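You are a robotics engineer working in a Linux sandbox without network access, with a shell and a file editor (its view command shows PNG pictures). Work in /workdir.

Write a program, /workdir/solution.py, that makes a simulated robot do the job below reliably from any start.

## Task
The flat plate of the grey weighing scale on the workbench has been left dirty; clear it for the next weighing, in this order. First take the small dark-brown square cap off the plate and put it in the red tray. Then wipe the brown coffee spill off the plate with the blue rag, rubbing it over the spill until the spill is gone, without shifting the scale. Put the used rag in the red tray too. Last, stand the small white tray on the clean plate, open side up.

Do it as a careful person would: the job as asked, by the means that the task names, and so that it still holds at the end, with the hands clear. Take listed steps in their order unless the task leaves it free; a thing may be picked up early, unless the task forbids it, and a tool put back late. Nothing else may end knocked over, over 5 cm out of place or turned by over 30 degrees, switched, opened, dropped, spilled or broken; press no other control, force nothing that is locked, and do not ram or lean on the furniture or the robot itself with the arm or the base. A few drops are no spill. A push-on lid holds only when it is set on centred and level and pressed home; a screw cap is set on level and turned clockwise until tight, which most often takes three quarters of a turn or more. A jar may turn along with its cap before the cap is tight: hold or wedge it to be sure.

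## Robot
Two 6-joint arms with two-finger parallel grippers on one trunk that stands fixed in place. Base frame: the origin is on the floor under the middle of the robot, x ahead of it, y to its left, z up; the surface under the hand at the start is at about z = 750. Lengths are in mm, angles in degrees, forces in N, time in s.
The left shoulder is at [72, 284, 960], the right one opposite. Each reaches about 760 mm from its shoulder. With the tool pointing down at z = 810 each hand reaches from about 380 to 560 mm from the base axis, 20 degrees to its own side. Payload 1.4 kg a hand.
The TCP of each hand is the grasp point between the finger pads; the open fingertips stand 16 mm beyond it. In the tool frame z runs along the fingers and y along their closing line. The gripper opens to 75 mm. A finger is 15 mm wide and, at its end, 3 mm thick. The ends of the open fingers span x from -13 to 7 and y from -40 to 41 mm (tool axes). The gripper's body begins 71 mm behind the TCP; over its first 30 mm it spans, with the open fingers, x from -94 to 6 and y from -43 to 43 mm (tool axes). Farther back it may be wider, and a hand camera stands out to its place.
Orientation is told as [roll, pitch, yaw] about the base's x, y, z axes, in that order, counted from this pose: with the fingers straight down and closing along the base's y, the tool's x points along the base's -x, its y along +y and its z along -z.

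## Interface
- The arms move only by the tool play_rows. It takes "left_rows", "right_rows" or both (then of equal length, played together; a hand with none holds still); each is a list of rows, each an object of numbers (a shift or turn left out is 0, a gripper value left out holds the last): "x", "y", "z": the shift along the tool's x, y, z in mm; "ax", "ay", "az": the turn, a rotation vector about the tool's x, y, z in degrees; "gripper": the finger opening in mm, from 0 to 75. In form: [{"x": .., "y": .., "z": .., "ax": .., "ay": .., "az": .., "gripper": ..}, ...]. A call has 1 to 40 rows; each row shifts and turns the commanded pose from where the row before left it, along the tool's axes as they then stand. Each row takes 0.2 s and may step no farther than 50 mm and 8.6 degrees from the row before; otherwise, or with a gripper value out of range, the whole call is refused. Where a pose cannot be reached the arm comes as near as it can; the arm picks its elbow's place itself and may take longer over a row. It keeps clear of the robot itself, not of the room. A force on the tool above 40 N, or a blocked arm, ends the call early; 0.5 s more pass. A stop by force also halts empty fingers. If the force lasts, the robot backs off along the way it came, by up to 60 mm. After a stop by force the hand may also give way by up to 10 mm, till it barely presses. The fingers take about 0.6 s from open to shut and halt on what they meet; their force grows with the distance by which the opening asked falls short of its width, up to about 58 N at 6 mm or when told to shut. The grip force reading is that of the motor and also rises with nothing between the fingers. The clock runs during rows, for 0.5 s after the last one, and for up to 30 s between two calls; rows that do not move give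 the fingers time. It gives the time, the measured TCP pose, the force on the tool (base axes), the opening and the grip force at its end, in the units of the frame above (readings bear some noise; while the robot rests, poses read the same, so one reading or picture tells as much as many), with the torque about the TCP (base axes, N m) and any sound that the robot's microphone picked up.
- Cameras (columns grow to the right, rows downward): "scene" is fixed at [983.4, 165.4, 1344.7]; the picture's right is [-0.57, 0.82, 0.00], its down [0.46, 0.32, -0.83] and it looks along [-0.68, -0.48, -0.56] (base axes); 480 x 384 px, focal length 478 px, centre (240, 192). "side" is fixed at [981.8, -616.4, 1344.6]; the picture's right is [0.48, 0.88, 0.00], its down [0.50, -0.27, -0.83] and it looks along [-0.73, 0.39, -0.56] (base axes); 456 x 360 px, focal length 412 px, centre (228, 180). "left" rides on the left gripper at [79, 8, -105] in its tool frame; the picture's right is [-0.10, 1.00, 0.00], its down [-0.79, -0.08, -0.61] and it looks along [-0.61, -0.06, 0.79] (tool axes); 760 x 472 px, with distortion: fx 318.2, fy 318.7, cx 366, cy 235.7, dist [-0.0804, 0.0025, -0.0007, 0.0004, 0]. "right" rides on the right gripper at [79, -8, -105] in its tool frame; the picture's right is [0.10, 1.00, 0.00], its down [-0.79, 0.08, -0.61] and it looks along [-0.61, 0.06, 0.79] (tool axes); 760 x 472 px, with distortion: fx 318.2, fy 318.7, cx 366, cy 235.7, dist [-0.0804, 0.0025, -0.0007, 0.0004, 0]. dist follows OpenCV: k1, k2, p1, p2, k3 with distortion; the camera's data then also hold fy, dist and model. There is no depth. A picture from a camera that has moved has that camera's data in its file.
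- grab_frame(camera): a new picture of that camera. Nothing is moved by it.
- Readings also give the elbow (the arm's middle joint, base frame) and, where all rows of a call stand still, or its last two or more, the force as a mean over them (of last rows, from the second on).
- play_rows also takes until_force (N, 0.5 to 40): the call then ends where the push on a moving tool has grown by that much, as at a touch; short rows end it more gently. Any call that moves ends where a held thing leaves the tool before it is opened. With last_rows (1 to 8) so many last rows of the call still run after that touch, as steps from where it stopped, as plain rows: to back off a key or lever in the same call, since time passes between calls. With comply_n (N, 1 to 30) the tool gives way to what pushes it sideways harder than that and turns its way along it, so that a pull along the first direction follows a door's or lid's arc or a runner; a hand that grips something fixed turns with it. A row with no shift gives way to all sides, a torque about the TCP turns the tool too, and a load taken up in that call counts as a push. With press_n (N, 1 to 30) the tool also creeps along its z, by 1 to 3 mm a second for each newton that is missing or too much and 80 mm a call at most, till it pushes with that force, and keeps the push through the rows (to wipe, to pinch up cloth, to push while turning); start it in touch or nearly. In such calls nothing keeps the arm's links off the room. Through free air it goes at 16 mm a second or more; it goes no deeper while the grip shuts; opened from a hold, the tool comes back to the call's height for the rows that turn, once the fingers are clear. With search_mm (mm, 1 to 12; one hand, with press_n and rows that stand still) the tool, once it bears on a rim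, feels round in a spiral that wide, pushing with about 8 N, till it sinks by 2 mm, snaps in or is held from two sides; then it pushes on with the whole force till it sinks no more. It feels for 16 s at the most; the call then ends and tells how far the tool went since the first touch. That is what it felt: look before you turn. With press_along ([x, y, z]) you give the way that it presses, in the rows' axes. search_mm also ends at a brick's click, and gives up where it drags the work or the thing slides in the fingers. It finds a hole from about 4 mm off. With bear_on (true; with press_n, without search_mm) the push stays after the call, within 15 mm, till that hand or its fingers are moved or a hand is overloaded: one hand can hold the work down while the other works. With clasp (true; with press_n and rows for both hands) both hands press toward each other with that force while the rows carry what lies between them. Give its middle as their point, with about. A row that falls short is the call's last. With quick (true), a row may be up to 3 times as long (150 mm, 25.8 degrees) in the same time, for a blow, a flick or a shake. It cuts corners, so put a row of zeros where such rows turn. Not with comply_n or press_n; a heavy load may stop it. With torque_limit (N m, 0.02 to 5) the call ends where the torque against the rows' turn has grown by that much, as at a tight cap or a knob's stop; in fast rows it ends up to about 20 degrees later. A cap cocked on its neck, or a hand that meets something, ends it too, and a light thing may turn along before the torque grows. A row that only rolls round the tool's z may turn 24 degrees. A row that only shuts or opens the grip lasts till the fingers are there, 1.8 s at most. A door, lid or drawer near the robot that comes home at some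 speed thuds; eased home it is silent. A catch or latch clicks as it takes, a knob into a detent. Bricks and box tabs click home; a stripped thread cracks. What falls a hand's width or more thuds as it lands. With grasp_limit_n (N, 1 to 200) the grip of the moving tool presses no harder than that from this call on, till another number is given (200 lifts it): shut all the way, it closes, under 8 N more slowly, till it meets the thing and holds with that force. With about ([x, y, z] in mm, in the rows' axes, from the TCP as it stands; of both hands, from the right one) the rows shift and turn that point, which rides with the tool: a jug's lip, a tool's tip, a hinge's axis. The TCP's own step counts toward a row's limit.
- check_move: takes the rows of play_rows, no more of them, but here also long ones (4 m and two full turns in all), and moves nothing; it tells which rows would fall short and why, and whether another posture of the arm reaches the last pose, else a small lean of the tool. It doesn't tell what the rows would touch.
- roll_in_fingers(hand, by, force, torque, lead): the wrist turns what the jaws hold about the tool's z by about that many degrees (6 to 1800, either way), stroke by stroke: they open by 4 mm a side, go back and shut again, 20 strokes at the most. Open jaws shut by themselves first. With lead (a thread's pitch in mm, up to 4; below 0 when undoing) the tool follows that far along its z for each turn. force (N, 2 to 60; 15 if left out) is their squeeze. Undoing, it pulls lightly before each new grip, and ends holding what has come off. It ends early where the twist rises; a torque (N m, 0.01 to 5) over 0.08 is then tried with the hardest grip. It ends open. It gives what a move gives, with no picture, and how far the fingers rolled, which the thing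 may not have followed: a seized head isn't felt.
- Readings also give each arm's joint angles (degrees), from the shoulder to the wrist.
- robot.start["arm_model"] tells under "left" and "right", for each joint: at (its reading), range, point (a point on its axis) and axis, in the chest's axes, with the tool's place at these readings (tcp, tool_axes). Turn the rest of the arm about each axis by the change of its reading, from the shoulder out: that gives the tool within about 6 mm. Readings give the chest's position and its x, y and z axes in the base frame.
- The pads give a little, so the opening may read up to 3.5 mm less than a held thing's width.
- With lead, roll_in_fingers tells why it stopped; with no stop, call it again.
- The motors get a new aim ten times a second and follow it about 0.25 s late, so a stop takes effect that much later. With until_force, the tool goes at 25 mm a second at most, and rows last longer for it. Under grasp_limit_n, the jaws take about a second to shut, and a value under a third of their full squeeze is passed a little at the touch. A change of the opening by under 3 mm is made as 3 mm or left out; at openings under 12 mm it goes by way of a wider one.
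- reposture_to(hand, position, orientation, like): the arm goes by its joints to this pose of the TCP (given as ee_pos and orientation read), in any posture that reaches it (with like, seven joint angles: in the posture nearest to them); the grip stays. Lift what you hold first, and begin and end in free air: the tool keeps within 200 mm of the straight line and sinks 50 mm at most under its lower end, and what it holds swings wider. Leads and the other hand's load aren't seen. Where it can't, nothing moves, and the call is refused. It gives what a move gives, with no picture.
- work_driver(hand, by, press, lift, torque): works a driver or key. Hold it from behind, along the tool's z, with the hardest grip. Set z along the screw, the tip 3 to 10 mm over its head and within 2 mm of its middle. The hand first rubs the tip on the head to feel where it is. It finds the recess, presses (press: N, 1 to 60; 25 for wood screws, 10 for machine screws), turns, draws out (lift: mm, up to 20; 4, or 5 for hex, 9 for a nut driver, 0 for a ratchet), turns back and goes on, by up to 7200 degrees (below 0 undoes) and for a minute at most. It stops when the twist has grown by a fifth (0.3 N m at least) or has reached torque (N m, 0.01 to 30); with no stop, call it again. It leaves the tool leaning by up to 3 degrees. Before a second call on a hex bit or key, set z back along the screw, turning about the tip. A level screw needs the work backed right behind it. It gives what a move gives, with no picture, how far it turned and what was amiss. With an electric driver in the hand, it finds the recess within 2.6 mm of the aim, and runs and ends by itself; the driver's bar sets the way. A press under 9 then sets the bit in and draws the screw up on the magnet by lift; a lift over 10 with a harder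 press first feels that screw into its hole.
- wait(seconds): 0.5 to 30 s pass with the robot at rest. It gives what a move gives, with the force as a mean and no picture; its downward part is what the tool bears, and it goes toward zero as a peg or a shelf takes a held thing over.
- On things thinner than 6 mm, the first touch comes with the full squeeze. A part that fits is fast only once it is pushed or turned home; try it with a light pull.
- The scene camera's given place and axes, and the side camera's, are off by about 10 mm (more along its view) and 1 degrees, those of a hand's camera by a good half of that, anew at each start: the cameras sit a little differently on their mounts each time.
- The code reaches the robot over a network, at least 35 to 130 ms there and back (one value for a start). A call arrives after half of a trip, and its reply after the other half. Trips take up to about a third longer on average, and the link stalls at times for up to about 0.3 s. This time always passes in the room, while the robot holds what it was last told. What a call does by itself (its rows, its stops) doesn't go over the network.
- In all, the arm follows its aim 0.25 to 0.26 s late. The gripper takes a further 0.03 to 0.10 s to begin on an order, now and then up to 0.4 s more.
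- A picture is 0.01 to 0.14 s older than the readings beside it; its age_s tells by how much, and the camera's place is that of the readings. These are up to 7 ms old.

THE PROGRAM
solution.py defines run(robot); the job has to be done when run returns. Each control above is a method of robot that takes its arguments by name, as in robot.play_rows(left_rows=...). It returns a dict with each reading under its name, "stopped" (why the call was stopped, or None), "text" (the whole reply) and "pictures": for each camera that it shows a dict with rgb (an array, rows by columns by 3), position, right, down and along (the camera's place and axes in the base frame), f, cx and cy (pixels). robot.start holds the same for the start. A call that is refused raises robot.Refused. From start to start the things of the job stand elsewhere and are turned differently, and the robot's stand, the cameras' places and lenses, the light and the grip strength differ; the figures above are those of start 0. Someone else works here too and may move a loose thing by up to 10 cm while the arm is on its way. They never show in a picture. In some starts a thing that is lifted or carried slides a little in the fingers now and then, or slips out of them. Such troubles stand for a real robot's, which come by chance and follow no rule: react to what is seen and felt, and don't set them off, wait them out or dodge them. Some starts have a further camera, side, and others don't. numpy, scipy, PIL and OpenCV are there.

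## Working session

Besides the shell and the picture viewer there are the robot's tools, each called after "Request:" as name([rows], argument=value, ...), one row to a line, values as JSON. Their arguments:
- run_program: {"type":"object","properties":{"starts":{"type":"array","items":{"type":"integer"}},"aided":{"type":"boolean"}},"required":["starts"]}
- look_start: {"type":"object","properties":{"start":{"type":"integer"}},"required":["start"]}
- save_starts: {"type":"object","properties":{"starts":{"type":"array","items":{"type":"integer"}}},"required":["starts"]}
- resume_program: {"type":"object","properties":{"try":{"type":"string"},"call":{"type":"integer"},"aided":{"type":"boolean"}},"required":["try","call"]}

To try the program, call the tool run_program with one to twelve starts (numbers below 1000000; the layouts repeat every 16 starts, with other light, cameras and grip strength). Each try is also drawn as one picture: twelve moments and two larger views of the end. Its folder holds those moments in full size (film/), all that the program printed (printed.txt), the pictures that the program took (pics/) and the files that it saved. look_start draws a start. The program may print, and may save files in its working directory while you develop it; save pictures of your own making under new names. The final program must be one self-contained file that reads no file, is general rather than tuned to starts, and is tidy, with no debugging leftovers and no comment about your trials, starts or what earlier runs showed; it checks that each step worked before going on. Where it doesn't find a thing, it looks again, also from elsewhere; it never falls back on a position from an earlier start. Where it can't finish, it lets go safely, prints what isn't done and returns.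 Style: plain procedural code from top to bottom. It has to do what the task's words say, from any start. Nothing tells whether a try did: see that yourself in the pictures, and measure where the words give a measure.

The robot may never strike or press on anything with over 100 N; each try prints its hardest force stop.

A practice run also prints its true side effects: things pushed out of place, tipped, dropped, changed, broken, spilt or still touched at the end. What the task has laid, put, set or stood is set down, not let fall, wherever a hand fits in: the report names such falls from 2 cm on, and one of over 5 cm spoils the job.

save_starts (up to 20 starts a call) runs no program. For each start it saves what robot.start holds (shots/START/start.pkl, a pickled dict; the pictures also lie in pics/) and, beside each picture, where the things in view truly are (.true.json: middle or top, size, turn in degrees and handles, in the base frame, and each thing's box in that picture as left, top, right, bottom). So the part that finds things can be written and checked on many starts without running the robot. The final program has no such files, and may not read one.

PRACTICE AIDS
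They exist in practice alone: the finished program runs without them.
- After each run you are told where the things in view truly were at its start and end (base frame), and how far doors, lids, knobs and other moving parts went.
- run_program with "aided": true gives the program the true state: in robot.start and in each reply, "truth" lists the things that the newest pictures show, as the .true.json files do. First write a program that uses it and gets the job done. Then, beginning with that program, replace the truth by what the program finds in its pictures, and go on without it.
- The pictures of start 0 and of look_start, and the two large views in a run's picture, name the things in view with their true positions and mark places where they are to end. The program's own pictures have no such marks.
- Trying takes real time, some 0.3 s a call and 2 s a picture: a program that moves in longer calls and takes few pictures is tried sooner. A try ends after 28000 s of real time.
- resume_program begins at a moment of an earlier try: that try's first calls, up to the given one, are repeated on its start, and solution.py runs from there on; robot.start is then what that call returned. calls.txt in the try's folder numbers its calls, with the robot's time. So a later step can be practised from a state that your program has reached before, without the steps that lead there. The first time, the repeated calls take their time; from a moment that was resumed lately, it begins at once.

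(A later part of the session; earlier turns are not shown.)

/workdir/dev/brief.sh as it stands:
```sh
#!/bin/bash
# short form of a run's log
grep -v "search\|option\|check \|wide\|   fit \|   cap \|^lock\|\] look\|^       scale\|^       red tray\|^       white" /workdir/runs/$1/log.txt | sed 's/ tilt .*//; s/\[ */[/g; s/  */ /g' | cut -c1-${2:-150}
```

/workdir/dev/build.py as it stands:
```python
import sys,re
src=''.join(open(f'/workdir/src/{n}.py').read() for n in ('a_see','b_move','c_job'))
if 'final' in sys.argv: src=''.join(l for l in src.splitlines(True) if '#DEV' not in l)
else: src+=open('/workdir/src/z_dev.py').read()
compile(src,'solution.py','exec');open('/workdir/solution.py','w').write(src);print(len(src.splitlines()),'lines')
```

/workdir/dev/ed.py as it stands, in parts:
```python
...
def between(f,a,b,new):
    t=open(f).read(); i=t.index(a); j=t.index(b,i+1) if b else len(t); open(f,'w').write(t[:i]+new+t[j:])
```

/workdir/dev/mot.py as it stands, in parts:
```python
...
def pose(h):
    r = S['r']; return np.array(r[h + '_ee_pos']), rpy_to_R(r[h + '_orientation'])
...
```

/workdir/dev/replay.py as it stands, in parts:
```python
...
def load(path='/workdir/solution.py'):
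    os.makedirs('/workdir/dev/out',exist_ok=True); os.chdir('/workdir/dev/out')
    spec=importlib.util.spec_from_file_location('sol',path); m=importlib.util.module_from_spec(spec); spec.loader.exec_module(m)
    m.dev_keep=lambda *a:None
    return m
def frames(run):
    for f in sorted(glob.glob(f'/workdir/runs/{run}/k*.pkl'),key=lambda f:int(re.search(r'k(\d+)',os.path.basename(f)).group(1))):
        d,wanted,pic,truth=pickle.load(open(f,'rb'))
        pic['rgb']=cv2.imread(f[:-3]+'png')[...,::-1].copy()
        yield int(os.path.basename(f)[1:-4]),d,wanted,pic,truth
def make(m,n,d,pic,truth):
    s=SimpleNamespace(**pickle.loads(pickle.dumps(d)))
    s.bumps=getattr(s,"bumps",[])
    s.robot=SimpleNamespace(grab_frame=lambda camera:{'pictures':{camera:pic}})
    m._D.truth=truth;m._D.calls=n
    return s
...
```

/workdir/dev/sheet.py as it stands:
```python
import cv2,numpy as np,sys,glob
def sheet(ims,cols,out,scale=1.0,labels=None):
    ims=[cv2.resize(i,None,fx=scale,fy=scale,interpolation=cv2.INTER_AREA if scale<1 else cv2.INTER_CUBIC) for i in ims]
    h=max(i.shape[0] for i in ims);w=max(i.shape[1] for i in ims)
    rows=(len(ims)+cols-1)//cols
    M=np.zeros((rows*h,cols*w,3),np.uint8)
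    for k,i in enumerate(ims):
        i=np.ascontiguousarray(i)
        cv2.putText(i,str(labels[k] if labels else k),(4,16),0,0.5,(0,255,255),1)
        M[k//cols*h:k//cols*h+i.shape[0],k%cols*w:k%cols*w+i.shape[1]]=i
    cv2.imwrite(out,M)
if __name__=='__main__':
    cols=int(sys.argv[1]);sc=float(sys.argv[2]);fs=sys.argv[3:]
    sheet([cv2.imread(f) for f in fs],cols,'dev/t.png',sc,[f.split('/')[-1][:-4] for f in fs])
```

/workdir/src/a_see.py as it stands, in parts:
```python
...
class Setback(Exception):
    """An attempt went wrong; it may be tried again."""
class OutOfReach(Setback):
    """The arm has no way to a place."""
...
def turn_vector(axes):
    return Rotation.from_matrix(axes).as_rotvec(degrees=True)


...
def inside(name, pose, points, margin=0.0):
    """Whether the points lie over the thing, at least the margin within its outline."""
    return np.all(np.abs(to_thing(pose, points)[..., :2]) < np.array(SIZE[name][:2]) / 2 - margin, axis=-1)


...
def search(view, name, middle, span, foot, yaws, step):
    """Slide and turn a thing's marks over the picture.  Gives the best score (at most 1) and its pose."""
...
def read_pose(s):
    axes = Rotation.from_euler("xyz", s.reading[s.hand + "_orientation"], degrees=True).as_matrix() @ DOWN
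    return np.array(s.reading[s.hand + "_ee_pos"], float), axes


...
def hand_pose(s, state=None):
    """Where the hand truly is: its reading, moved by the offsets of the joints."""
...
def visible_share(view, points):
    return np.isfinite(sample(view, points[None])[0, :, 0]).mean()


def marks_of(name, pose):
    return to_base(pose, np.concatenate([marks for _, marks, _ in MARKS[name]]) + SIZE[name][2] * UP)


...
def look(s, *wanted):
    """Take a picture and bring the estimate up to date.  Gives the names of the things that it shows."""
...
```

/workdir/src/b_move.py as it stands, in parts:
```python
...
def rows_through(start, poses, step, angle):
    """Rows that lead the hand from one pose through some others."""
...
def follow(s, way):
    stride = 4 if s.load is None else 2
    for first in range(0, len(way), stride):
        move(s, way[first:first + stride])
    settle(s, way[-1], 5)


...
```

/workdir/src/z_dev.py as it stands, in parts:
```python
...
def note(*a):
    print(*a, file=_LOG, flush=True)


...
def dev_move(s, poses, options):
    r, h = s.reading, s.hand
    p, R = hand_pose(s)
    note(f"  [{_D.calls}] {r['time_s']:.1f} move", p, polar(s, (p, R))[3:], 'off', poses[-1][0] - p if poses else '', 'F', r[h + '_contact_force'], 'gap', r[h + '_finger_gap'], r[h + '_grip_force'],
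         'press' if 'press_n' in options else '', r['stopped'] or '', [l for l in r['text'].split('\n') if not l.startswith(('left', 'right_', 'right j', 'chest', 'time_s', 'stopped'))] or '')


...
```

```bash
cd /workdir && awk '/===== stand/{f=1} f' runs/024_start97/log.txt | grep "wide white\|\] look" | cut -c1-110 | head -40; cat dev/replay.py; cat dev/t2.py; ls runs | tr '\n' ' '
```

```text
   wide white tray 0.16 0.45 [-25.4 642.6 750.    0.    0.  132. ]
   wide white tray 0.25 0.45 [352.1 657.6 768.    0.    0.   33. ]
  [162] look ['scale'] dq [ 1.3 -0.1  0.  -0.2 -1.6  1.2  3.6] tcp err [3.9 0.8 0.2] mount [-0.  -0.6  0.1 -3.
   wide white tray 0.72 0.45 [ 52.1 502.6 750.    0.    0.  171. ]
   wide white tray 0.53 0.45 [ 69.6 495.1 768.    0.    0.  171. ]
  [167] look ['white tray'] dq [ 0.7 -0.   0.   0.3 -1.8  0.4  3. ] tcp err [-2.8  6.2 -2.4] mount [-0.1 -0.5 
   wide white tray 0.86 0.45 [ 54.6 497.1 750.    0.    0.  171. ]
   wide white tray 0.42 0.45 [ 72.1 487.1 768.    0.    0.  171. ]
  [168] look ['white tray'] dq [ 0.6 -0.   0.   0.2 -1.7  0.2  2.9] tcp err [-2.5  6.1 -2. ] mount [-0.1 -0.5 
   wide white tray 0.24 0.45 [ 20.1 411.9 750.    0.    0.  177. ]
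   wide white tray 0.23 0.45 [  7.6 421.9 768.    0.    0.  174. ]
  [173] look [] dq [ 0.6 -0.   0.   0.2 -1.7  0.2  2.9] tcp err [-2.7  0.6 -2.9] mount [-0.1 -0.5  0.2 -3.6 -2
   wide white tray 0.16 0.45 [ 37.6 409.4 750.    0.    0.  174. ]
   wide white tray 0.12 0.45 [ 42.6 409.4 768.    0.    0.  174. ]
  [178] look [] dq [ 0.6 -0.   0.   0.2 -1.7  0.2  2.9] tcp err [-2.5  6.2 -1.8] mount [-0.1 -0.5  0.2 -3.6 -2
   wide white tray 0.22 0.45 [ 24.6 410.1 750.    0.    0.  177. ]
   wide white tray 0.19 0.45 [ 14.6 412.6 768.    0.    0.    0. ]
  [184] look ['scale'] dq [-0.8 -0.2  0.  -0.1 -1.7  0.3  3.4] tcp err [-6.1  2.9 -0.9] mount [-0.1 -0.5  0.2 
   wide white tray 0.1 0.45 [362.1 557.6 750.    0.    0.  132. ]
   wide white tray 0.09 0.45 [294.6 670.1 768.    0.    0.   42. ]
  [189] look [] dq [-0.8 -0.2  0.  -0.1 -1.7  0.3  3.4] tcp err [-3.9  7.9  0.4] mount [-0.1 -0.5  0.2 -3.4 -2
   wide white tray 0.22 0.45 [ 19.6 415.1 750.    0.    0.  177. ]
   wide white tray 0.22 0.45 [ 27.1 415.1 768.    0.    0.  177. ]
  [193] look [] dq [-0.8 -0.2  0.  -0.1 -1.7  0.3  3.4] tcp err [-9.5  9.5 -2. ] mount [-0.1 -0.5  0.2 -3.4 -2
   wide white tray 0.24 0.45 [  9.6 415.1 750.    0.    0.  177. ]
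   wide white tray 0.22 0.45 [ 24.6 415.1 768.    0.    0.  177. ]
  [197] look [] dq [-0.8 -0.2  0.  -0.1 -1.7  0.3  3.4] tcp err [-9.1  9.  -0.4] mount [-0.1 -0.5  0.2 -3.4 -2
   wide white tray 0.29 0.45 [  7.1 415.1 750.    0.    0.  177. ]
   wide white tray 0.26 0.45 [  4.6 412.6 768.    0.    0.    0. ]
  [202] look [] dq [-0.8 -0.2  0.  -0.1 -1.7  0.3  3.4] tcp err [-7.8  3.  -1.8] mount [-0.1 -0.5  0.2 -3.4 -2
   wide white tray 0.19 0.45 [-142.9  552.6  750.     0.     0.   138. ]
   wide white tray 0.21 0.45 [-135.4  547.6  768.     0.     0.   138. ]
  [212] look [] dq [-0.8 -0.2  0.  -0.1 -1.7  0.3  3.4] tcp err [-9.3  6.6 -1.4] mount [-0.1 -0.5  0.2 -3.4 -2
   wide white tray 0.27 0.45 [  4.6 417.6 750.    0.    0.  177. ]
   wide white tray 0.25 0.45 [ 12.1 415.1 768.    0.    0.  177. ]
  [220] look [] dq [-0.8 -0.2  0.  -0.1 -1.7  0.3  3.4] tcp err [-10.4   9.   -2.3] mount [-0.1 -0.5  0.2 -3.4
   wide white tray 0.12 0.45 [392.1 642.6 750.    0.    0.  126. ]
   wide white tray 0.1 0.45 [192.1 395.1 768.    0.    0.   48. ]
  [233] look [] dq [-0.8 -0.2  0.  -0.1 -1.7  0.3  3.4] tcp err [-8.2 10.  -1.1] mount [-0.1 -0.5  0.2 -3.4 -2
"""Sequential replay of the looks of a run with the present code."""
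import sys,glob,pickle,os,re,io,importlib.util,numpy as np,cv2
from types import SimpleNamespace
def load(path='/workdir/solution.py'):
    os.makedirs('/workdir/dev/out',exist_ok=True); os.chdir('/workdir/dev/out')
    spec=importlib.util.spec_from_file_location('sol',path); m=importlib.util.module_from_spec(spec); spec.loader.exec_module(m)
    m.dev_keep=lambda *a:None
    return m
def frames(run):
    for f in sorted(glob.glob(f'/workdir/runs/{run}/k*.pkl'),key=lambda f:int(re.search(r'k(\d+)',os.path.basename(f)).group(1))):
        d,wanted,pic,truth=pickle.load(open(f,'rb'))
        pic['rgb']=cv2.imread(f[:-3]+'png')[...,::-1].copy()
        yield int(os.path.basename(f)[1:-4]),d,wanted,pic,truth
def make(m,n,d,pic,truth):
    s=SimpleNamespace(**pickle.loads(pickle.dumps(d)))
    s.bumps=getattr(s,"bumps",[])
    s.robot=SimpleNamespace(grab_frame=lambda camera:{'pictures':{camera:pic}})
    m._D.truth=truth;m._D.calls=n
    return s
def rel(m,s,truth,name):
    t=truth[m._N[name]];sc=truth[m._N['scale']]
    return m.to_thing(s.places['scale'],s.places[name][:3])[:2]-m.to_thing(np.r_[sc['centre'][:2],750,0,0,sc['yaw']],np.r_[t['centre'][:2],750])[:2]
def replay(m,run,verbose=True):
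    s=None;out=[]
    for n,d,wanted,pic,truth in frames(run):
        t=make(m,n,d,pic,truth)
        if s is not None and s.hand==t.hand:
            t.state,t.covariance,t.angles=s.state,s.covariance,s.angles
            rec=t.places;t.places={k:v for k,v in s.places.items() if k in rec}
            for k in rec:
                if k not in m.SLOT: t.places[k]=rec[k]
                elif k not in t.places and s.held==k:
                    t.places[k]=rec[k];m.set_thing(t,k,rec[k],m.stands_level(t,rec[k]))
        s=t;p0,a0=m.hand_pose(s);log=[]
        m.note=lambda *a:log.append(a)
        found=m.look(s,*wanted)
        p,a=m.hand_pose(s)
        fits=' | '.join(' '.join(f"{k[:1]}{v[0]:.2f}/{v[1]:.2f}" for k,v in l[1].items()) for l in log if l[0].strip()=='fit')
        r={k[:1]:rel(m,s,truth,k) for k in found if k!='scale' and 'scale' in s.places and m._N[k] in truth}
        out.append((n,found,p-p0,m.turn_vector(a@a0.T),r))
        if verbose: print(n,'jump',p-p0,m.turn_vector(a@a0.T),'dq',s.state[:7],fits,r)
    return out
if __name__=='__main__':
    m=load()
    for run in sys.argv[1:]: print('==',run);replay(m,run)
import sys;sys.path.insert(0,'/workdir/dev')
from replay import *
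m=load();m.dev_look=lambda *a:None
for run in sys.argv[1:]:
    print('==',run);s=None
    for i,(n,d,w,pic,truth) in enumerate(frames(run)):
        if i>9: break
        t=make(m,n,d,pic,truth)
        if s is not None: t.state,t.covariance,t.angles,t.places=s.state,s.covariance,s.angles,s.places
        s=t;log=[];m.note=lambda *a:log.append(a)
        f=m.look(s,*w)
        o=[f"{k[0]} {m.wrap(s.places[k][5]-truth[m._N[k]]['yaw'],m.SYMMETRY[k]):.1f} {rel(m,s,truth,k) if k!='scale' and 'scale' in s.places else ''}" for k in s.places if k in m.SLOT and m._N[k] in truth and m._N['scale'] in truth]
        print(n,[l[2] for l in log if l[0].strip()=='span'],[list(l[1].values()) for l in log if l[0].strip()=='fit'],s.state[:7],*o)
003_start1 004_start0 005_start0 005_start11 005_start22 005_start7 006_start22 007_start22 008_start22 009_start22 010_start0 010_start1 010_start15 010_start2 011_start1 011_start2 012_start1 013_start1 014_start3 014_start4 014_start5 014_start6 015_start10 015_start11 015_start12 015_start7 015_start8 015_start9 016_start13 016_start14 016_start17 016_start18 016_start20 016_start27 017_start27 017_start34 017_start49 017_start65 017_start7 018_start49 019_start16 019_start19 019_start21 019_start23 019_start24 019_start25 019_start33 019_start34 019_start50 019_start81 020_start81 021_start17 021_start18 021_start3 021_start4 021_start5 021_start6 022_start1 022_start17 022_start18 022_start2 022_start33 022_start34 022_start49 022_start50 022_start65 022_start81 023_start1 023_start33 023_start49 023_start65 023_start81 024_start18 024_start26 024_start28 024_start29 024_start30 024_start33 024_start50 024_start65 024_start97 024_start98 025_start97 
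```

```bash
cd /workdir && python3 dev/build.py && cat > dev/t3.py <<'E'
import sys;sys.path.insert(0,'/workdir/dev')
from replay import *
from multiprocessing import Pool
cv2.setNumThreads(1)
m=load();m.dev_look=lambda *a:None;m.note=lambda *a:None
def one(run):
    out=[]
    for n,d,w,pic,truth in frames(run):
        if d.get('held') or 'scale' not in d['places'] or 'weighing tray' not in truth: continue
        s=make(m,n,d,pic,truth)
        m.look(s)
        t=truth['weighing tray'];c=np.array(t['centre'],float)
        if m.inside('scale',s.places['scale'],c): continue
        for mid,span in ((c,150),):
            sc,p=m.search(s.view,'white tray',mid,span,m.BENCH,np.arange(0,180,3),2.5)
            seen=m.visible_share(s.view,m.marks_of('white tray',p))
            out.append((run,n,np.linalg.norm(p[:2]-c[:2]),sc,seen,m.visible_share(s.view,m.marks_of('white tray',np.r_[c[:2],750,0,0,t['yaw']])),*p[[0,1,5]]))
    return out
if __name__=='__main__':
    runs=['024_start97','017_start49','018_start49','024_start28','024_start33','024_start65','024_start18','024_start26','024_start29','024_start30','019_start81','019_start33','019_start21','019_start23','019_start24','019_start25','019_start16','019_start19']
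    with Pool(2) as P: r=sum(P.map(one,runs,1),[])
    pickle.dump(r,open('/workdir/dev/t3.pkl','wb'))
E
time OMP_NUM_THREADS=1 python3 dev/t3.py && python3 - <<'E'
import pickle,numpy as np
r=pickle.load(open('/workdir/dev/t3.pkl','rb'))
print(len(r))
for x in sorted(r,key=lambda x:-x[3]):
    if 0.13<x[3]<0.46 and (x[2]>25 and x[3]/max(x[4],.01)>0.4 or x[0][-2:] in('97','49')): print(x[0],x[1],'dist %.0f score %.2f seen %.2f ratio %.2f trueseen %.2f'%(x[2],x[3],x[4],x[3]/x[4],x[5]),np.round(x[6:]))
E
```

```text
1451 lines
486
017_start49 365 dist 13 score 0.45 seen 0.51 ratio 0.88 trueseen 0.62 [  6. 458. 171.]
018_start49 141 dist 0 score 0.44 seen 0.54 ratio 0.83 trueseen 0.54 [  9. 460. 171.]
017_start49 366 dist 13 score 0.44 seen 0.51 ratio 0.87 trueseen 0.62 [  6. 458. 171.]
017_start49 354 dist 13 score 0.43 seen 0.54 ratio 0.80 trueseen 0.66 [  6. 456. 168.]
017_start49 157 dist 10 score 0.40 seen 0.53 ratio 0.77 trueseen 0.50 [  5. 450. 171.]
018_start49 142 dist 0 score 0.36 seen 0.40 ratio 0.90 trueseen 0.40 [ -5. 448. 174.]
019_start21 16 dist 36 score 0.35 seen 0.44 ratio 0.79 trueseen 0.40 [ 636. -458.    9.]
024_start97 202 dist 2 score 0.34 seen 0.38 ratio 0.92 trueseen 0.38 [  8. 414. 177.]
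024_start29 15 dist 98 score 0.32 seen 0.41 ratio 0.79 trueseen 0.00 [ 596. -264.    0.]
019_start23 62 dist 148 score 0.32 seen 0.56 ratio 0.56 trueseen 0.04 [ 596. -258.    0.]
024_start97 220 dist 6 score 0.30 seen 0.34 ratio 0.89 trueseen 0.31 [  5. 416. 177.]
019_start23 27 dist 143 score 0.30 seen 0.45 ratio 0.66 trueseen 0.00 [ 578. -278.   87.]
024_start97 197 dist 5 score 0.29 seen 0.38 ratio 0.78 trueseen 0.35 [  5. 414. 177.]
019_start19 18 dist 107 score 0.28 seen 0.64 ratio 0.44 trueseen 0.30 [ 592. -241.    6.]
019_start25 17 dist 86 score 0.28 seen 0.51 ratio 0.54 trueseen 0.03 [ 572. -270.   96.]
017_start49 161 dist 8 score 0.28 seen 0.44 ratio 0.63 trueseen 0.44 [  2. 448. 174.]
024_start97 184 dist 16 score 0.27 seen 0.31 ratio 0.86 trueseen 0.26 [ 25. 409. 177.]
024_start29 11 dist 96 score 0.26 seen 0.41 ratio 0.64 trueseen 0.05 [ 599. -264.    0.]
024_start97 193 dist 6 score 0.26 seen 0.26 ratio 0.99 trueseen 0.26 [  5. 416. 177.]
024_start29 9 dist 96 score 0.25 seen 0.39 ratio 0.66 trueseen 0.05 [ 599. -266.    0.]
024_start97 173 dist 10 score 0.25 seen 0.33 ratio 0.78 trueseen 0.30 [ 20. 412. 174.]
024_start29 10 dist 96 score 0.25 seen 0.39 ratio 0.63 trueseen 0.05 [ 599. -266.    0.]
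019_start21 126 dist 72 score 0.24 seen 0.28 ratio 0.87 trueseen 0.09 [ 608. -508.  159.]
019_start21 125 dist 69 score 0.24 seen 0.28 ratio 0.86 trueseen 0.07 [ 596. -502.  159.]
024_start18 25 dist 131 score 0.23 seen 0.35 ratio 0.66 trueseen 0.00 [ 522. -318.   87.]
019_start16 61 dist 37 score 0.22 seen 0.29 ratio 0.78 trueseen 0.10 [ 690. -311.   21.]
019_start16 10 dist 118 score 0.21 seen 0.25 ratio 0.86 trueseen 0.00 [ 578. -418.  159.]
019_start16 11 dist 115 score 0.21 seen 0.24 ratio 0.88 trueseen 0.00 [ 586. -421.  159.]
024_start18 130 dist 102 score 0.20 seen 0.26 ratio 0.78 trueseen 0.00 [ 522. -435.  165.]
019_start23 15 dist 155 score 0.20 seen 0.26 ratio 0.75 trueseen 0.31 [ 640. -531.  141.]
024_start28 61 dist 131 score 0.20 seen 0.25 ratio 0.79 trueseen 0.00 [ 572. -248.   27.]
024_start18 129 dist 89 score 0.19 seen 0.24 ratio 0.79 trueseen 0.00 [ 538. -438.  165.]
024_start26 57 dist 149 score 0.19 seen 0.42 ratio 0.44 trueseen 0.00 [ 544. -258.    0.]
017_start49 163 dist 5 score 0.18 seen 0.45 ratio 0.41 trueseen 0.45 [  0. 448. 171.]
024_start30 133 dist 159 score 0.18 seen 0.26 ratio 0.69 trueseen 0.15 [ 726. -102.   36.]
024_start97 178 dist 28 score 0.18 seen 0.24 ratio 0.75 trueseen 0.24 [ 38. 409. 174.]
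024_start30 134 dist 154 score 0.18 seen 0.28 ratio 0.64 trueseen 0.15 [ 722. -105.   36.]
024_start18 19 dist 111 score 0.17 seen 0.23 ratio 0.77 trueseen 0.09 [ 585. -510.  141.]
024_start28 128 dist 162 score 0.17 seen 0.23 ratio 0.77 trueseen 0.00 [ 558. -500.  159.]
019_start25 56 dist 127 score 0.17 seen 0.31 ratio 0.54 trueseen 0.00 [ 534. -256.    0.]
024_start28 129 dist 164 score 0.16 seen 0.24 ratio 0.68 trueseen 0.00 [ 555. -500.  159.]
017_start49 130 dist 139 score 0.16 seen 0.29 ratio 0.56 trueseen 0.00 [ 35. 638. 120.]
024_start28 10 dist 72 score 0.16 seen 0.25 ratio 0.64 trueseen 0.00 [ 578. -395.  162.]
024_start97 212 dist 195 score 0.16 seen 0.38 ratio 0.43 trueseen 0.00 [-135.  544.  135.]
017_start49 131 dist 139 score 0.16 seen 0.29 ratio 0.55 trueseen 0.00 [ 35. 638. 120.]
024_start28 11 dist 66 score 0.15 seen 0.25 ratio 0.62 trueseen 0.00 [ 588. -400.  162.]
019_start21 59 dist 194 score 0.15 seen 0.21 ratio 0.71 trueseen 0.00 [ 458. -558.  147.]
019_start19 24 dist 145 score 0.15 seen 0.35 ratio 0.43 trueseen 0.00 [ 484. -331.    0.]
024_start30 55 dist 153 score 0.14 seen 0.28 ratio 0.53 trueseen 0.19 [ 714. -100.   36.]
024_start30 56 dist 172 score 0.14 seen 0.24 ratio 0.61 trueseen 0.17 [734. -92.  39.]
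024_start97 162 dist 165 score 0.14 seen 0.28 ratio 0.51 trueseen 0.00 [-28. 644. 132.]
024_start26 14 dist 157 score 0.14 seen 0.20 ratio 0.69 trueseen 0.00 [ 544. -328.   15.]
024_start26 12 dist 157 score 0.14 seen 0.20 ratio 0.68 trueseen 0.00 [ 544. -330.   12.]
024_start33 168 dist 104 score 0.13 seen 0.30 ratio 0.44 trueseen 0.01 [ 38. 604. 132.]
024_start97 161 dist 175 score 0.13 seen 0.29 ratio 0.46 trueseen 0.00 [-35. 651. 132.]
024_start26 13 dist 157 score 0.13 seen 0.20 ratio 0.66 trueseen 0.00 [ 544. -328.   15.]
019_start19 9 dist 105 score 0.13 seen 0.23 ratio 0.59 trueseen 0.68 [ 709. -274.    3.]
real	2m49.159s
user	5m24.056s
sys	0m0.592s
```

```bash
cd /workdir && bash dev/brief.sh 024_start29 190 | awk '/===== stand/{f=1} f' | grep -v span | head -120
```

```text
===== stand the white tray on the plate
 [142] 196.5 move [578.5 -302.2 840.4] [32.5 -0.3 -25.4 0.1] off [-0.3 -4.3 2.7] F [-0.9, 0.6, 1.1] gap 75.0 0.0 
 [143] 197.5 move [610.8 -301.9 829.7] [42.1 0.2 -32.3 -0.1] off [-2.8 -1.3 -0.6] F [3.0, -0.6, -0.3] gap 75.0 0.0 
 approach white tray 3.107547519534134
 [145] 200.2 move [607.3 -301. 828.5] [41.7 0.8 -31.7 -0.2] off F [-6.1, 1.4, 0.6] gap 29.5 0.0 
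 [146] 201.0 move [608.4 -302.6 825.6] [41.6 0.5 -32. -0.1] off [-1. -1.4 3.5] F [8.5, 0.6, 0.2] gap 29.5 0.0 
 [147] 201.7 move [607.2 -303.4 824.6] [41.5 0.5 -31.7 -0.1] off [0.2 -0.7 4.4] F [7.3, -0.8, 0.2] gap 29.5 0.1 
 [148] 202.5 move [606.7 -303.7 824.9] [41.5 0.6 -31.6 -0.2] off [0.7 -0.4 4.2] F [6.9, -1.0, -1.6] gap 29.5 0.0 
 [149] 203.3 move [606.9 -304. 830.3] [41.4 -0.1 -31.9 0. ] off [0.5 -0.1 -1.3] F [-3.7, 0.3, -1.1] gap 29.5 0.1 
 close in white tray 0.0
 [150] 204.5 move [620.9 -294.9 809.2] [40.2 -0.3 -32.4 0.1] off [0.6 3.3 -10.5] F [-8.5, 1.0, 1.1] gap 29.5 0.1 
 [151] 205.3 move [623.1 -292.2 800.7] [40. -0.1 -32.3 0. ] off [-1.5 0.6 -2. ] F [-3.1, 0.0, 1.5] gap 29.5 0.2 
 close in white tray 2.5427190109601985
 [153] 207.2 move [635.8 -279.6 775. ] [39.2 0.1 -32.3 -0. ] off [-1.8 0.2 -1.1] F [-5.6, -0.5, 1.6] gap 29.5 0.1 
 close in white tray 1.444440025723844
 [155] 209.6 move [635.8 -279.7 773.8] [39. 0.2 -31.8 -0.1] off F [-7.6, 0.4, 0.6] gap 2.2 53.0 
 [156] 211.0 move [625.6 -280. 798.7] [39.2 1.7 -30. -0.5] off [9.4 -0.2 21.3] F [0.5, -1.1, -3.0] gap 2.2 52.3 
 [157] 211.9 move [634.2 -280.1 818.5] [39.6 0.2 -31.5 -0.1] off [0.8 -0.1 1.5] F [-4.1, 1.3, -3.3] gap 2.2 53.1 
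 in hand 34 36 [693.7 -277.6 793.1 -0.3 0.8 42. ] [693.3 -279.4 795.1 0.2 0.7 40.7]
 [160] 213.8 move [572.2 -287.8 824.6] [29.3 -0.1 -32.4 0. ] off [-3.9 -0.9 -6.2] F [9.8, -1.4, -1.8] gap 2.2 53.0 
 [161] 215.1 move [503. -296.9 819.8] [18. -0.1 -31.6 0. ] off [-0.6 1.2 -1.7] F [7.2, -0.7, -2.2] gap 2.0 53.0 
 [162] 216.5 move [435.3 -303.1 818.3] [7. -0.2 -31.9 0.1] off [1.1 2.2 -0.3] F [3.7, -1.0, -3.0] gap 2.0 53.3 
 [163] 217.5 move [404. -304.1 819.6] [1.9 -0.6 -32.2 0.2] off [-0.7 1.2 -1.7] F [6.0, -1.1, -3.3] gap 2.0 53.3 
 in hand 18 35 [453.3 -340.6 800.1 -0.3 0. 1.5] [450.5 -338.4 801.2 -0.8 0.1 -0.5]
!!!!! the white tray is not in the fingers as it should be
 [166] 219.8 move [471.5 -296.8 824.9] [12.4 -1.1 -32.9 0.3] off [0.9 -2. -2.4] F [-7.5, 0.9, 0.5] gap 2.0 52.6 
 [167] 221.2 move [538.5 -291.4 824.5] [23.5 -0.3 -32.2 0.1] off [-0.6 -1.1 -2. ] F [-8.8, 1.4, -0.1] gap 2.0 52.8 
 [168] 222.6 move [603.1 -283.9 824.9] [34. -0.5 -32.4 0.2] off [0.1 -0.6 -2.4] F [-10.5, 1.5, 0.1] gap 2.0 52.8 
 [169] 223.5 move [635.7 -280.4 824.5] [39.1 -0.1 -32.4 0. ] off [0.1 0.5 -2. ] F [-12.1, 1.1, -1.3] gap 2.0 53.6 
 [170] 224.7 move [638.5 -279.8 786.6] [39.2 -0. -32.4 0. ] off [-2.6 -0.1 -4. ] F [-2.8, 0.7, 0.6] gap 2.0 52.8 
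 [171] 226.4 move [646.2 -278.3 782.2] [39.5 -0.9 -34.1 0.3] off F [0.4, -0.1, 2.7] gap 2.0 53.0 press 
 [172] 227.4 move [643.2 -277.9 777. ] [39.5 -0.4 -33.6 0.1] off F [-2.1, 0.5, 1.7] gap 22.0 0.0 
 [173] 228.3 move [628.2 -286.3 779.7] [40.1 0.5 -32.3 -0.1] off [4.6 -0.7 18.1] F [9.4, -0.9, -2.8] gap 22.0 0.1 
 [174] 229.3 move [632.3 -288.2 798.3] [40.5 -0.6 -33.4 0.2] off [0.5 1.2 -0.5] F [9.9, 0.0, -1.2] gap 22.0 0.0 
 [175] 230.4 move [617.2 -301.4 831.9] [42. -0.3 -33.8 0.1] off [-1.1 -0.2 -0.8] F [13.0, -1.1, -1.2] gap 22.0 0.1 
 [176] 231.6 move [615.6 -301.5 831.1] [41.9 -0.3 -33.9 0.1] off F [4.8, -0.2, -0.6] gap 75.0 0.0 
 [177] 232.3 move [615.6 -301.5 831.2] [41.9 -0.3 -33.9 0.1] off F [5.3, 0.0, -1.0] gap 75.0 0.1 
===== stand the white tray on the plate
 [181] 235.3 move [607.5 -304.8 826.3] [42.6 0.7 -32.3 -0.2] off [1.1 -2.5 2.5] F [0.3, 0.7, -2.0] gap 75.0 0.1 
 approach white tray 0.6740138895838579
 [183] 237.6 move [607.1 -306.6 828.9] [42.7 0.9 -32.1 -0.2] off F [-0.6, 0.3, -2.2] gap 30.1 0.0 
 close in white tray 0.0
 [184] 238.8 move [623.9 -297.8 810.2] [42.1 -0.5 -32.8 0.2] off [-1. 2.7 -11.7] F [-11.8, 1.6, 1.4] gap 30.1 0.0 
 [185] 239.6 move [625.2 -295.3 801.6] [41.6 -0.6 -32.6 0.2] off [-2.3 0.2 -3.1] F [-6.8, -0.2, 0.1] gap 30.1 0.1 
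 [186] 240.3 move [625. -295.2 799.8] [41.3 -0.3 -32.5 0.1] off [-2.1 0. -1.3] F [-7.4, 0.3, 2.0] gap 30.1 0.0 
 close in white tray 2.4158346138767928
 [188] 242.3 move [634.6 -284.1 772.3] [40.9 0.3 -31.8 -0.1] off [1.3 -0. 1.5] F [-12.4, 0.6, 1.4] gap 30.1 0.1 
 close in white tray 1.4891851283575086
 [190] 243.9 move [637.1 -284.7 773.4] [41.2 0.2 -31.8 -0.1] off [-0.1 0. 0.5] F [-11.1, 1.5, 0.8] gap 30.1 0.1 
 [191] 245.3 move [636.8 -284.2 773. ] [41.3 0.2 -31.7 -0.1] off F [-8.2, 0.2, 0.9] gap 2.2 52.6 
 [192] 246.7 move [628. -284.1 797.7] [41.3 1.5 -30.3 -0.4] off [8.9 -0.6 22.1] F [-7.5, 1.3, -2.1] gap 2.2 53.0 
 [193] 247.7 move [637.3 -284.7 821.4] [41.4 0.1 -32. -0. ] off [-0.4 0. -1.6] F [-2.5, 0.4, -2.8] gap 2.2 53.1 
 in hand 33 36 [697.9 -280.4 798.3 0.2 -0.2 43.2] [696.5 -282.5 799.8 0.7 0.1 42.3]
 [196] 249.5 move [572.9 -290.2 824.5] [30.5 0.4 -32.1 -0.1] off [-2.2 -1.6 -4.4] F [10.2, -0.7, -1.3] gap 2.2 53.2 
 [197] 250.9 move [506.2 -299.6 820.4] [18.5 0. -31.9 -0. ] off [-2.3 2.1 -1.6] F [7.9, -1.2, -2.6] gap 2.2 52.8 
 [198] 252.3 move [438.1 -302.9 819.4] [7.1 -0.5 -31.4 0.1] off [-0.9 1.2 -1.9] F [3.8, -1.1, -3.0] gap 2.2 52.7 
 [199] 253.2 move [403. -304. 817.9] [1.5 -0.5 -31.4 0.1] off [0.8 0.6 -1. ] F [5.0, -0.8, -2.3] gap 2.2 52.6 
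 in hand 19 34 [447.4 -343.1 798. -0.5 0.1 0.4] [445. -339. 799.3 -0.2 0.8 -0.8]
 [202] 255.0 move [408.2 -307.5 819.8] [2.7 -0.9 -33.2 0.3] off [-2.9 -0.9 -5. ] F [-1.8, 0.4, 1.9] gap 2.2 52.9 
 [203] 255.8 move [405.7 -308.6 815.1] [3.3 -0.9 -32.6 0.2] off [-0.4 0.2 -0.3] F [0.3, 1.1, 2.4] gap 2.2 53.3 
 [204] 256.7 move [412.4 -308.8 799.1] [3.6 -1. -33.7 0.3] off [-7.1 0.4 -4.3] F [-0.4, 0.3, 3.2] gap 2.2 53.0 
 [205] 257.6 move [412.1 -308.7 798.2] [3.8 -0.6 -33.8 0.2] off [-6.8 0.3 -3.5] F [-1.4, -0.1, 2.9] gap 2.2 52.7 
 [206] 258.4 move [412. -308.3 798. ] [3.7 -0.7 -33.8 0.2] off [-6.7 -0.1 -3.3] F [1.9, -0.5, 2.5] gap 2.2 52.7 
 [207] 259.1 move [411.4 -308.1 797.8] [3.6 -0.7 -33.8 0.2] off [-6.1 -0.3 -3. ] F [-1.2, -0.8, 3.9] gap 2.2 52.7 
 [208] 259.9 move [411.2 -308.4 797.8] [3.6 -0.7 -33.7 0.2] off [-5.9 -0. -3. ] F [0.0, 0.4, 2.7] gap 2.2 53.1 
 [209] 261.7 move [410.9 -308.4 795.4] [3.6 -0.7 -33.5 0.2] off F [0.4, -0.5, 4.3] gap 2.2 52.9 press 
 [210] 262.7 move [396.7 -308.5 787.6] [3.6 -0.5 -30.4 0.1] off F [-1.2, -0.1, 4.4] gap 26.4 0.0 
 [211] 263.6 move [368.7 -307.6 796.5] [3.6 -0.2 -26.4 0. ] off [15.4 -1.2 12.6] F [4.2, -0.2, -2.6] gap 26.4 0.0 
 [212] 264.6 move [378. -308.9 805.6] [3.6 -0.4 -29.2 0.1] off [6.1 0.1 3.6] F [2.4, 0.0, -1.8] gap 26.4 0.0 
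 [213] 265.3 move [382.8 -309.3 808. ] [3.5 -0.5 -30.2 0.1] off [1.3 0.5 1.1] F [0.4, 0.5, -1.6] gap 26.4 0.0 
 [214] 266.5 move [370. -309.3 848.3] [3.7 -0.7 -31.6 0.2] off [-6.1 0.1 -4.7] F [2.2, 0.6, -0.9] gap 26.4 0.1 
 [215] 267.2 move [365.3 -309.7 845.9] [3.7 -0.7 -30.9 0.2] off [-1.5 0.5 -2.3] F [5.6, 0.2, -0.9] gap 26.4 0.0 
 [216] 268.4 move [363.8 -310.7 844.8] [4.2 -0.6 -30.8 0.2] off F [2.8, 0.8, -0.5] gap 75.0 0.1 
 [218] 271.1 move [356.9 -242.9 884.1] [11.7 -0. -0.7 0. ] off [3.9 2.3 -9.2] F [-3.6, -1.7, -0.6] gap 75.0 0.1 
 [219] 272.5 move [355.2 -207.1 894.2] [14.4 0.1 14.8 0. ] off [-2. 1.1 -4.2] F [-1.9, -0.8, -0.8] gap 75.0 0.1 
!!!!! the white tray is not on the plate
 [221] 274.4 move [357.1 -207.9 892.1] [13.9 -0.1 14.5 -0. ] off F [-3.3, -1.2, -0.8] gap 75.0 0.1 
===== stand the white tray on the plate
 [225] 278.3 move [412.4 -301. 849.7] [8.6 -0.2 1.5 -0. ] off [1.9 -2.2 6.3] F [-0.1, 0.0, -0.2] gap 75.0 0.3 
 [226] 279.1 move [414.2 -303.2 853.6] [8.3 -0.1 0.2 -0. ] off [0.1 -0.1 2.3] F [-0.5, -0.3, -0.4] gap 75.0 0.0 
 approach white tray 0.41070681887333754
 [228] 281.1 move [413.2 -301. 853.5] [7.9 0.6 0.1 0. ] off F [3.9, 0.9, -0.5] gap 29.5 0.1 
 [229] 281.8 move [412.4 -301.7 853.8] [7.7 0.4 0.4 0. ] off [2. -1.5 2.2] F [1.2, 0.1, -1.8] gap 29.5 0.1 
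 [230] 282.6 move [413. -302.6 855.5] [7.9 0.2 0.2 0. ] off [1.4 -0.6 0.5] F [0.5, -0.3, -3.0] gap 29.5 0.0 
 close in white tray 0.0
 [231] 283.7 move [420.6 -303.3 831. ] [7.9 -0.1 -1.7 0. ] off [-6.2 0.1 -10.7] F [-2.9, 1.0, 2.3] gap 29.5 0.2 
 [232] 284.5 move [414.9 -303.7 819.4] [8.3 -0.2 -0.4 0. ] off [-0.5 0.5 0.9] F [1.4, 0.0, 1.5] gap 29.5 0.1 
 close in white tray 0.5094390420613819
 [234] 286.3 move [415. -303. 791.8] [8. 0. -0. -0.] off [-1. 0.1 -0.7] F [-0.3, -1.1, 1.8] gap 29.5 0.1 
 close in white tray 0.15385710525523963
 [236] 288.7 move [413.5 -303.9 790.2] [8.2 0.2 0.3 0. ] off F [-0.7, 0.2, 1.5] gap 2.2 44.8 
 [237] 289.6 move [406.8 -303. 809.4] [8.2 0.2 1.7 0. ] off [7.3 0. 9.2] F [3.2, -0.8, -3.2] gap 2.2 44.8 
 [238] 290.5 move [414.1 -302.7 817.8] [8.2 -0. 0. -0. ] off [-0. -0.3 0.8] F [-0.8, -1.1, -3.3] gap 2.2 45.0 
 in hand 44 44 [422.3 -341.1 792.5 -0.2 0. 7.8] [424.2 -341.7 794.1 -0.8 -1. 8. ]
 [241] 292.3 move [446.8 -301.7 826. ] [0.6 0.6 -0.8 -0. ] off [-2. -0.8 -8. ] F [-6.7, 0.5, -0.8] gap 2.2 45.7 
 [242] 293.2 move [445.7 -302.9 818.5] [-0.1 0.8 1. 0. ] off [-0.8 0.5 -0.4] F [-2.3, 0.7, 0.3] gap 2.2 45.7 
 in hand 44 44 [450.5 -340.7 795.9 0.2 -0.1 0.1] [450.1 -340.4 796.4 0.2 0.2 -0. ]
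 [245] 294.9 move [446.8 -302.2 818.9] [-0. 0.8 0.6 0. ] off [-1.7 -0.5 -1.4] F [2.6, 0.1, -0.8] gap 2.2 45.9 
 [246] 295.9 move [447.5 -302.7 799.6] [0. 0.9 0.3 0. ] off [-2.5 -0.1 -2.1] F [-0.2, 0.4, 0.8] gap 2.2 45.2 
 [247] 296.6 move [445.7 -302.6 797. ] [0.3 0.9 0.6 0. ] off [-0.6 -0.1 0.5] F [0.4, -0.3, 0.4] gap 2.2 45.3 
 [248] 298.4 move [446.7 -302.6 789.4] [0.4 0.8 0.3 0. ] off F [-0.3, 0.2, 2.1] gap 2.2 45.6 press 
 [249] 300.2 move [447.3 -303.2 788.8] [0.5 0.7 0.2 0. ] off F [-0.4, -0.1, 4.1] gap 2.2 45.3 press 
 [250] 301.1 move [446.7 -302.9 786.4] [0.5 0.6 0.1 0. ] off F [-1.5, -1.2, 3.7] gap 26.2 0.0 
 [251] 302.1 move [438. -303.1 796.2] [0.4 0.7 2.7 0. ] off [8.7 -0.1 15.2] F [-0.5, -0.1, -1.7] gap 26.2 0.1 
 [252] 303.0 move [447.2 -303. 812.1] [0.5 0.5 -0. -0. ] off [-0.5 -0.2 -0.7] F [-2.1, 0.5, -2.1] gap 26.2 0.1 
 [253] 304.2 move [447.4 -303.6 851.1] [0.5 0.5 -0.2 -0. ] off [-0.6 -0.1 0.2] F [-0.2, 0.9, -1.4] gap 26.2 0.0 
 [254] 305.3 move [447.8 -303.5 852.7] [0.5 0.5 -0.3 -0. ] off F [2.5, 0.0, -1.1] gap 74.8 0.0 
 [256] 308.0 move [379.5 -225.1 886. ] [11.7 -0.4 11. -0. ] off [-5.6 4.4 -3.5] F [6.4, 1.8, -1.2] gap 74.8 0.0 
 [257] 309.0 move [353.4 -205.8 890.6] [14.1 -0. 15.1 -0. ] off [-0.4 0.1 -0.6] F [7.1, 3.0, -0.2] gap 74.8 0.1 
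```

```bash
cd /workdir && python3 dev/sheet.py 2 0.84 runs/024_start29/v{158,164,200,220}.jpg; grep -h "in hand" runs/0{19,24}_*/log.txt | awk '{printf "%s/%s ", $3,$4} END{print ""}'
```

```text
40/44 33/43 42/47 37/45 47/47 46/46 34/38 32/38 41/41 41/41 40/41 36/40 46/48 47/47 35/37 33/37 37/39 33/38 46/47 36/38 34/38 44/45 38/45 34/36 18/35 33/36 19/34 44/44 44/44 39/40 36/41 47/48 48/48 36/38 33/37 45/48 47/47 35/39 35/39 
```

View /workdir/dev/t.png

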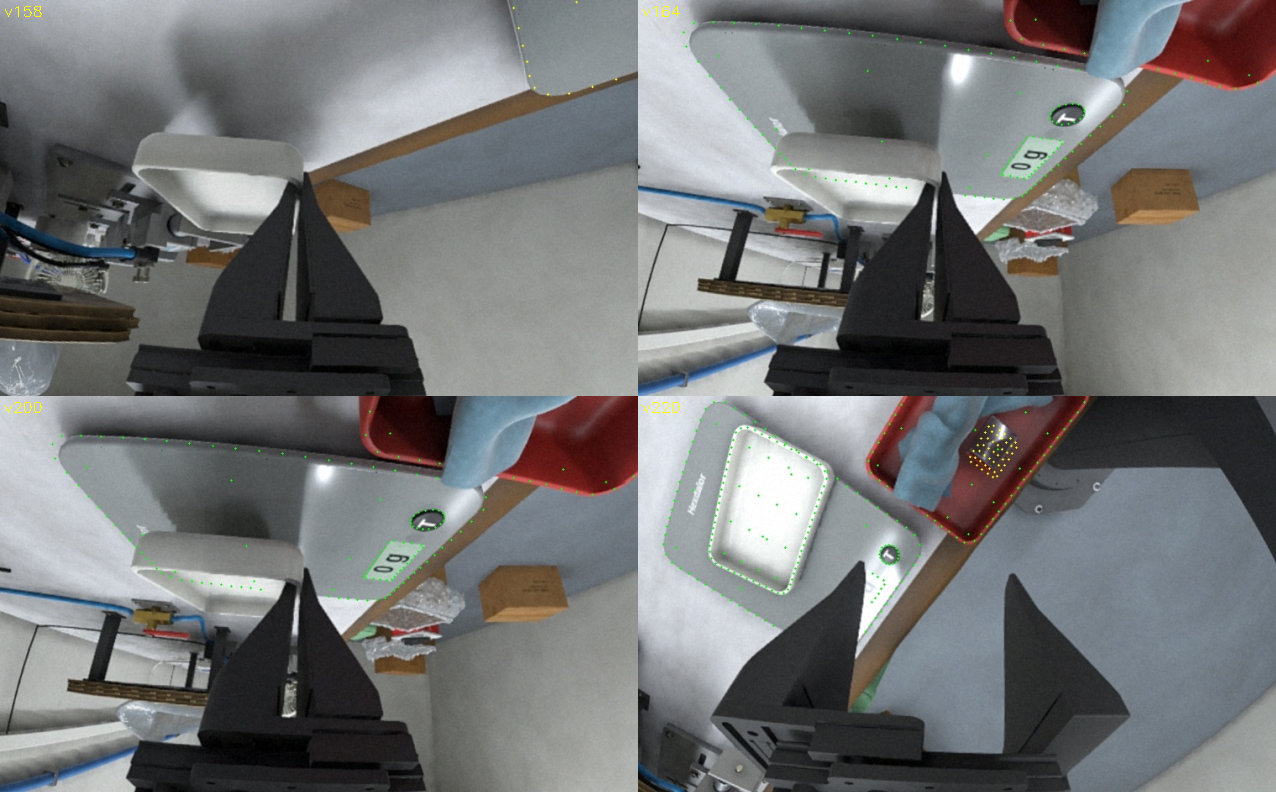

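```bash
cd /workdir
python3 - <<'E'
import sys; sys.path.insert(0,'dev')
from ed import *
between(B,'def move(s, poses','def follow(s, way)','''def off_by(s, pose):
    """How far the hand is from a pose, in mm or degrees, whichever is more."""
    position, axes = hand_pose(s)
    return max(np.linalg.norm(pose[0] - position), np.linalg.norm(turn_vector(axes.T @ pose[1])))


def move(s, poses=(), step=25, rest=0, gap=None, **options):
    """Lead the hand through some true poses and rest for some rows.  Tells whether the arm went all the way."""
    position, axes = hand_pose(s)
    aims = [(p, s.commanded @ axes.T @ a) for p, a in poses]
    rows = rows_through((position, s.commanded), aims, step, 7) + [{} for _ in range(rest)]
    if gap is not None:
        rows[0]["gripper"] = gap
    for first in range(0, len(rows), 40):
        s.reading = s.robot.play_rows(**{s.hand + "_rows": rows[first:first + 40]}, **options)
        dev_move(s, poses, options)  #DEV
        if s.reading["stopped"]:
            s.commanded = read_pose(s)[1]
            s.bumps += [hand_pose(s)] * ("left the tool" not in s.reading["stopped"])
            raise Setback(s.reading["stopped"])
        if "out of reach" in s.reading["text"]:
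            s.commanded = read_pose(s)[1]
            if poses and "press_n" not in options and off_by(s, poses[-1]) > 25:
                s.bumps.append(poses[-1])
                raise OutOfReach("the arm cannot get any farther")
            return False
    if poses:
        s.commanded = aims[-1][1]
    return True


def settle(s, pose, within=2.0):
    """Go to a pose close by and work off the joints' friction; ease off if the hand is held back."""
    wound_up = np.zeros(3)
    for count in range(5):
        if off_by(s, pose) < within or not move(s, [pose], step=15):
            return
        position, axes = hand_pose(s)
        wound_up += (pose[0] - position) * (count > 0)
        if count > 1 and np.linalg.norm(wound_up) > 22 or count > 0 and np.linalg.norm(pose[0] - position) > 15:
            note("  wound up", wound_up)  #DEV
            move(s, [(position - wound_up, axes)], step=15)
            if np.linalg.norm(pose[0] - position) < 10:
                return
            s.bumps.append(pose)
            raise Setback("something is in the way")


''')
E
sed -n '/^def off_by/,/^def follow/p' src/b_move.py | tail -8; cat dev/ed.py
```

```text
            move(s, [(position - wound_up, axes)], step=15)
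            if np.linalg.norm(pose[0] - position) < 10:
                return
            s.bumps.append(pose)
            raise Setback("something is in the way")


def follow(s, way):
A,B,C,Z=['/workdir/src/%s.py'%n for n in('a_see','b_move','c_job','z_dev')]
def sub(f,a,b,n=1):
    t=open(f).read(); assert t.count(a)>=1,(f,a); assert n==0 or t.count(a)==n,(f,a,t.count(a)); open(f,'w').write(t.replace(a,b))
def between(f,a,b,new):
    t=open(f).read(); i=t.index(a); j=t.index(b,i+1) if b else len(t); open(f,'w').write(t[:i]+new+t[j:])
```

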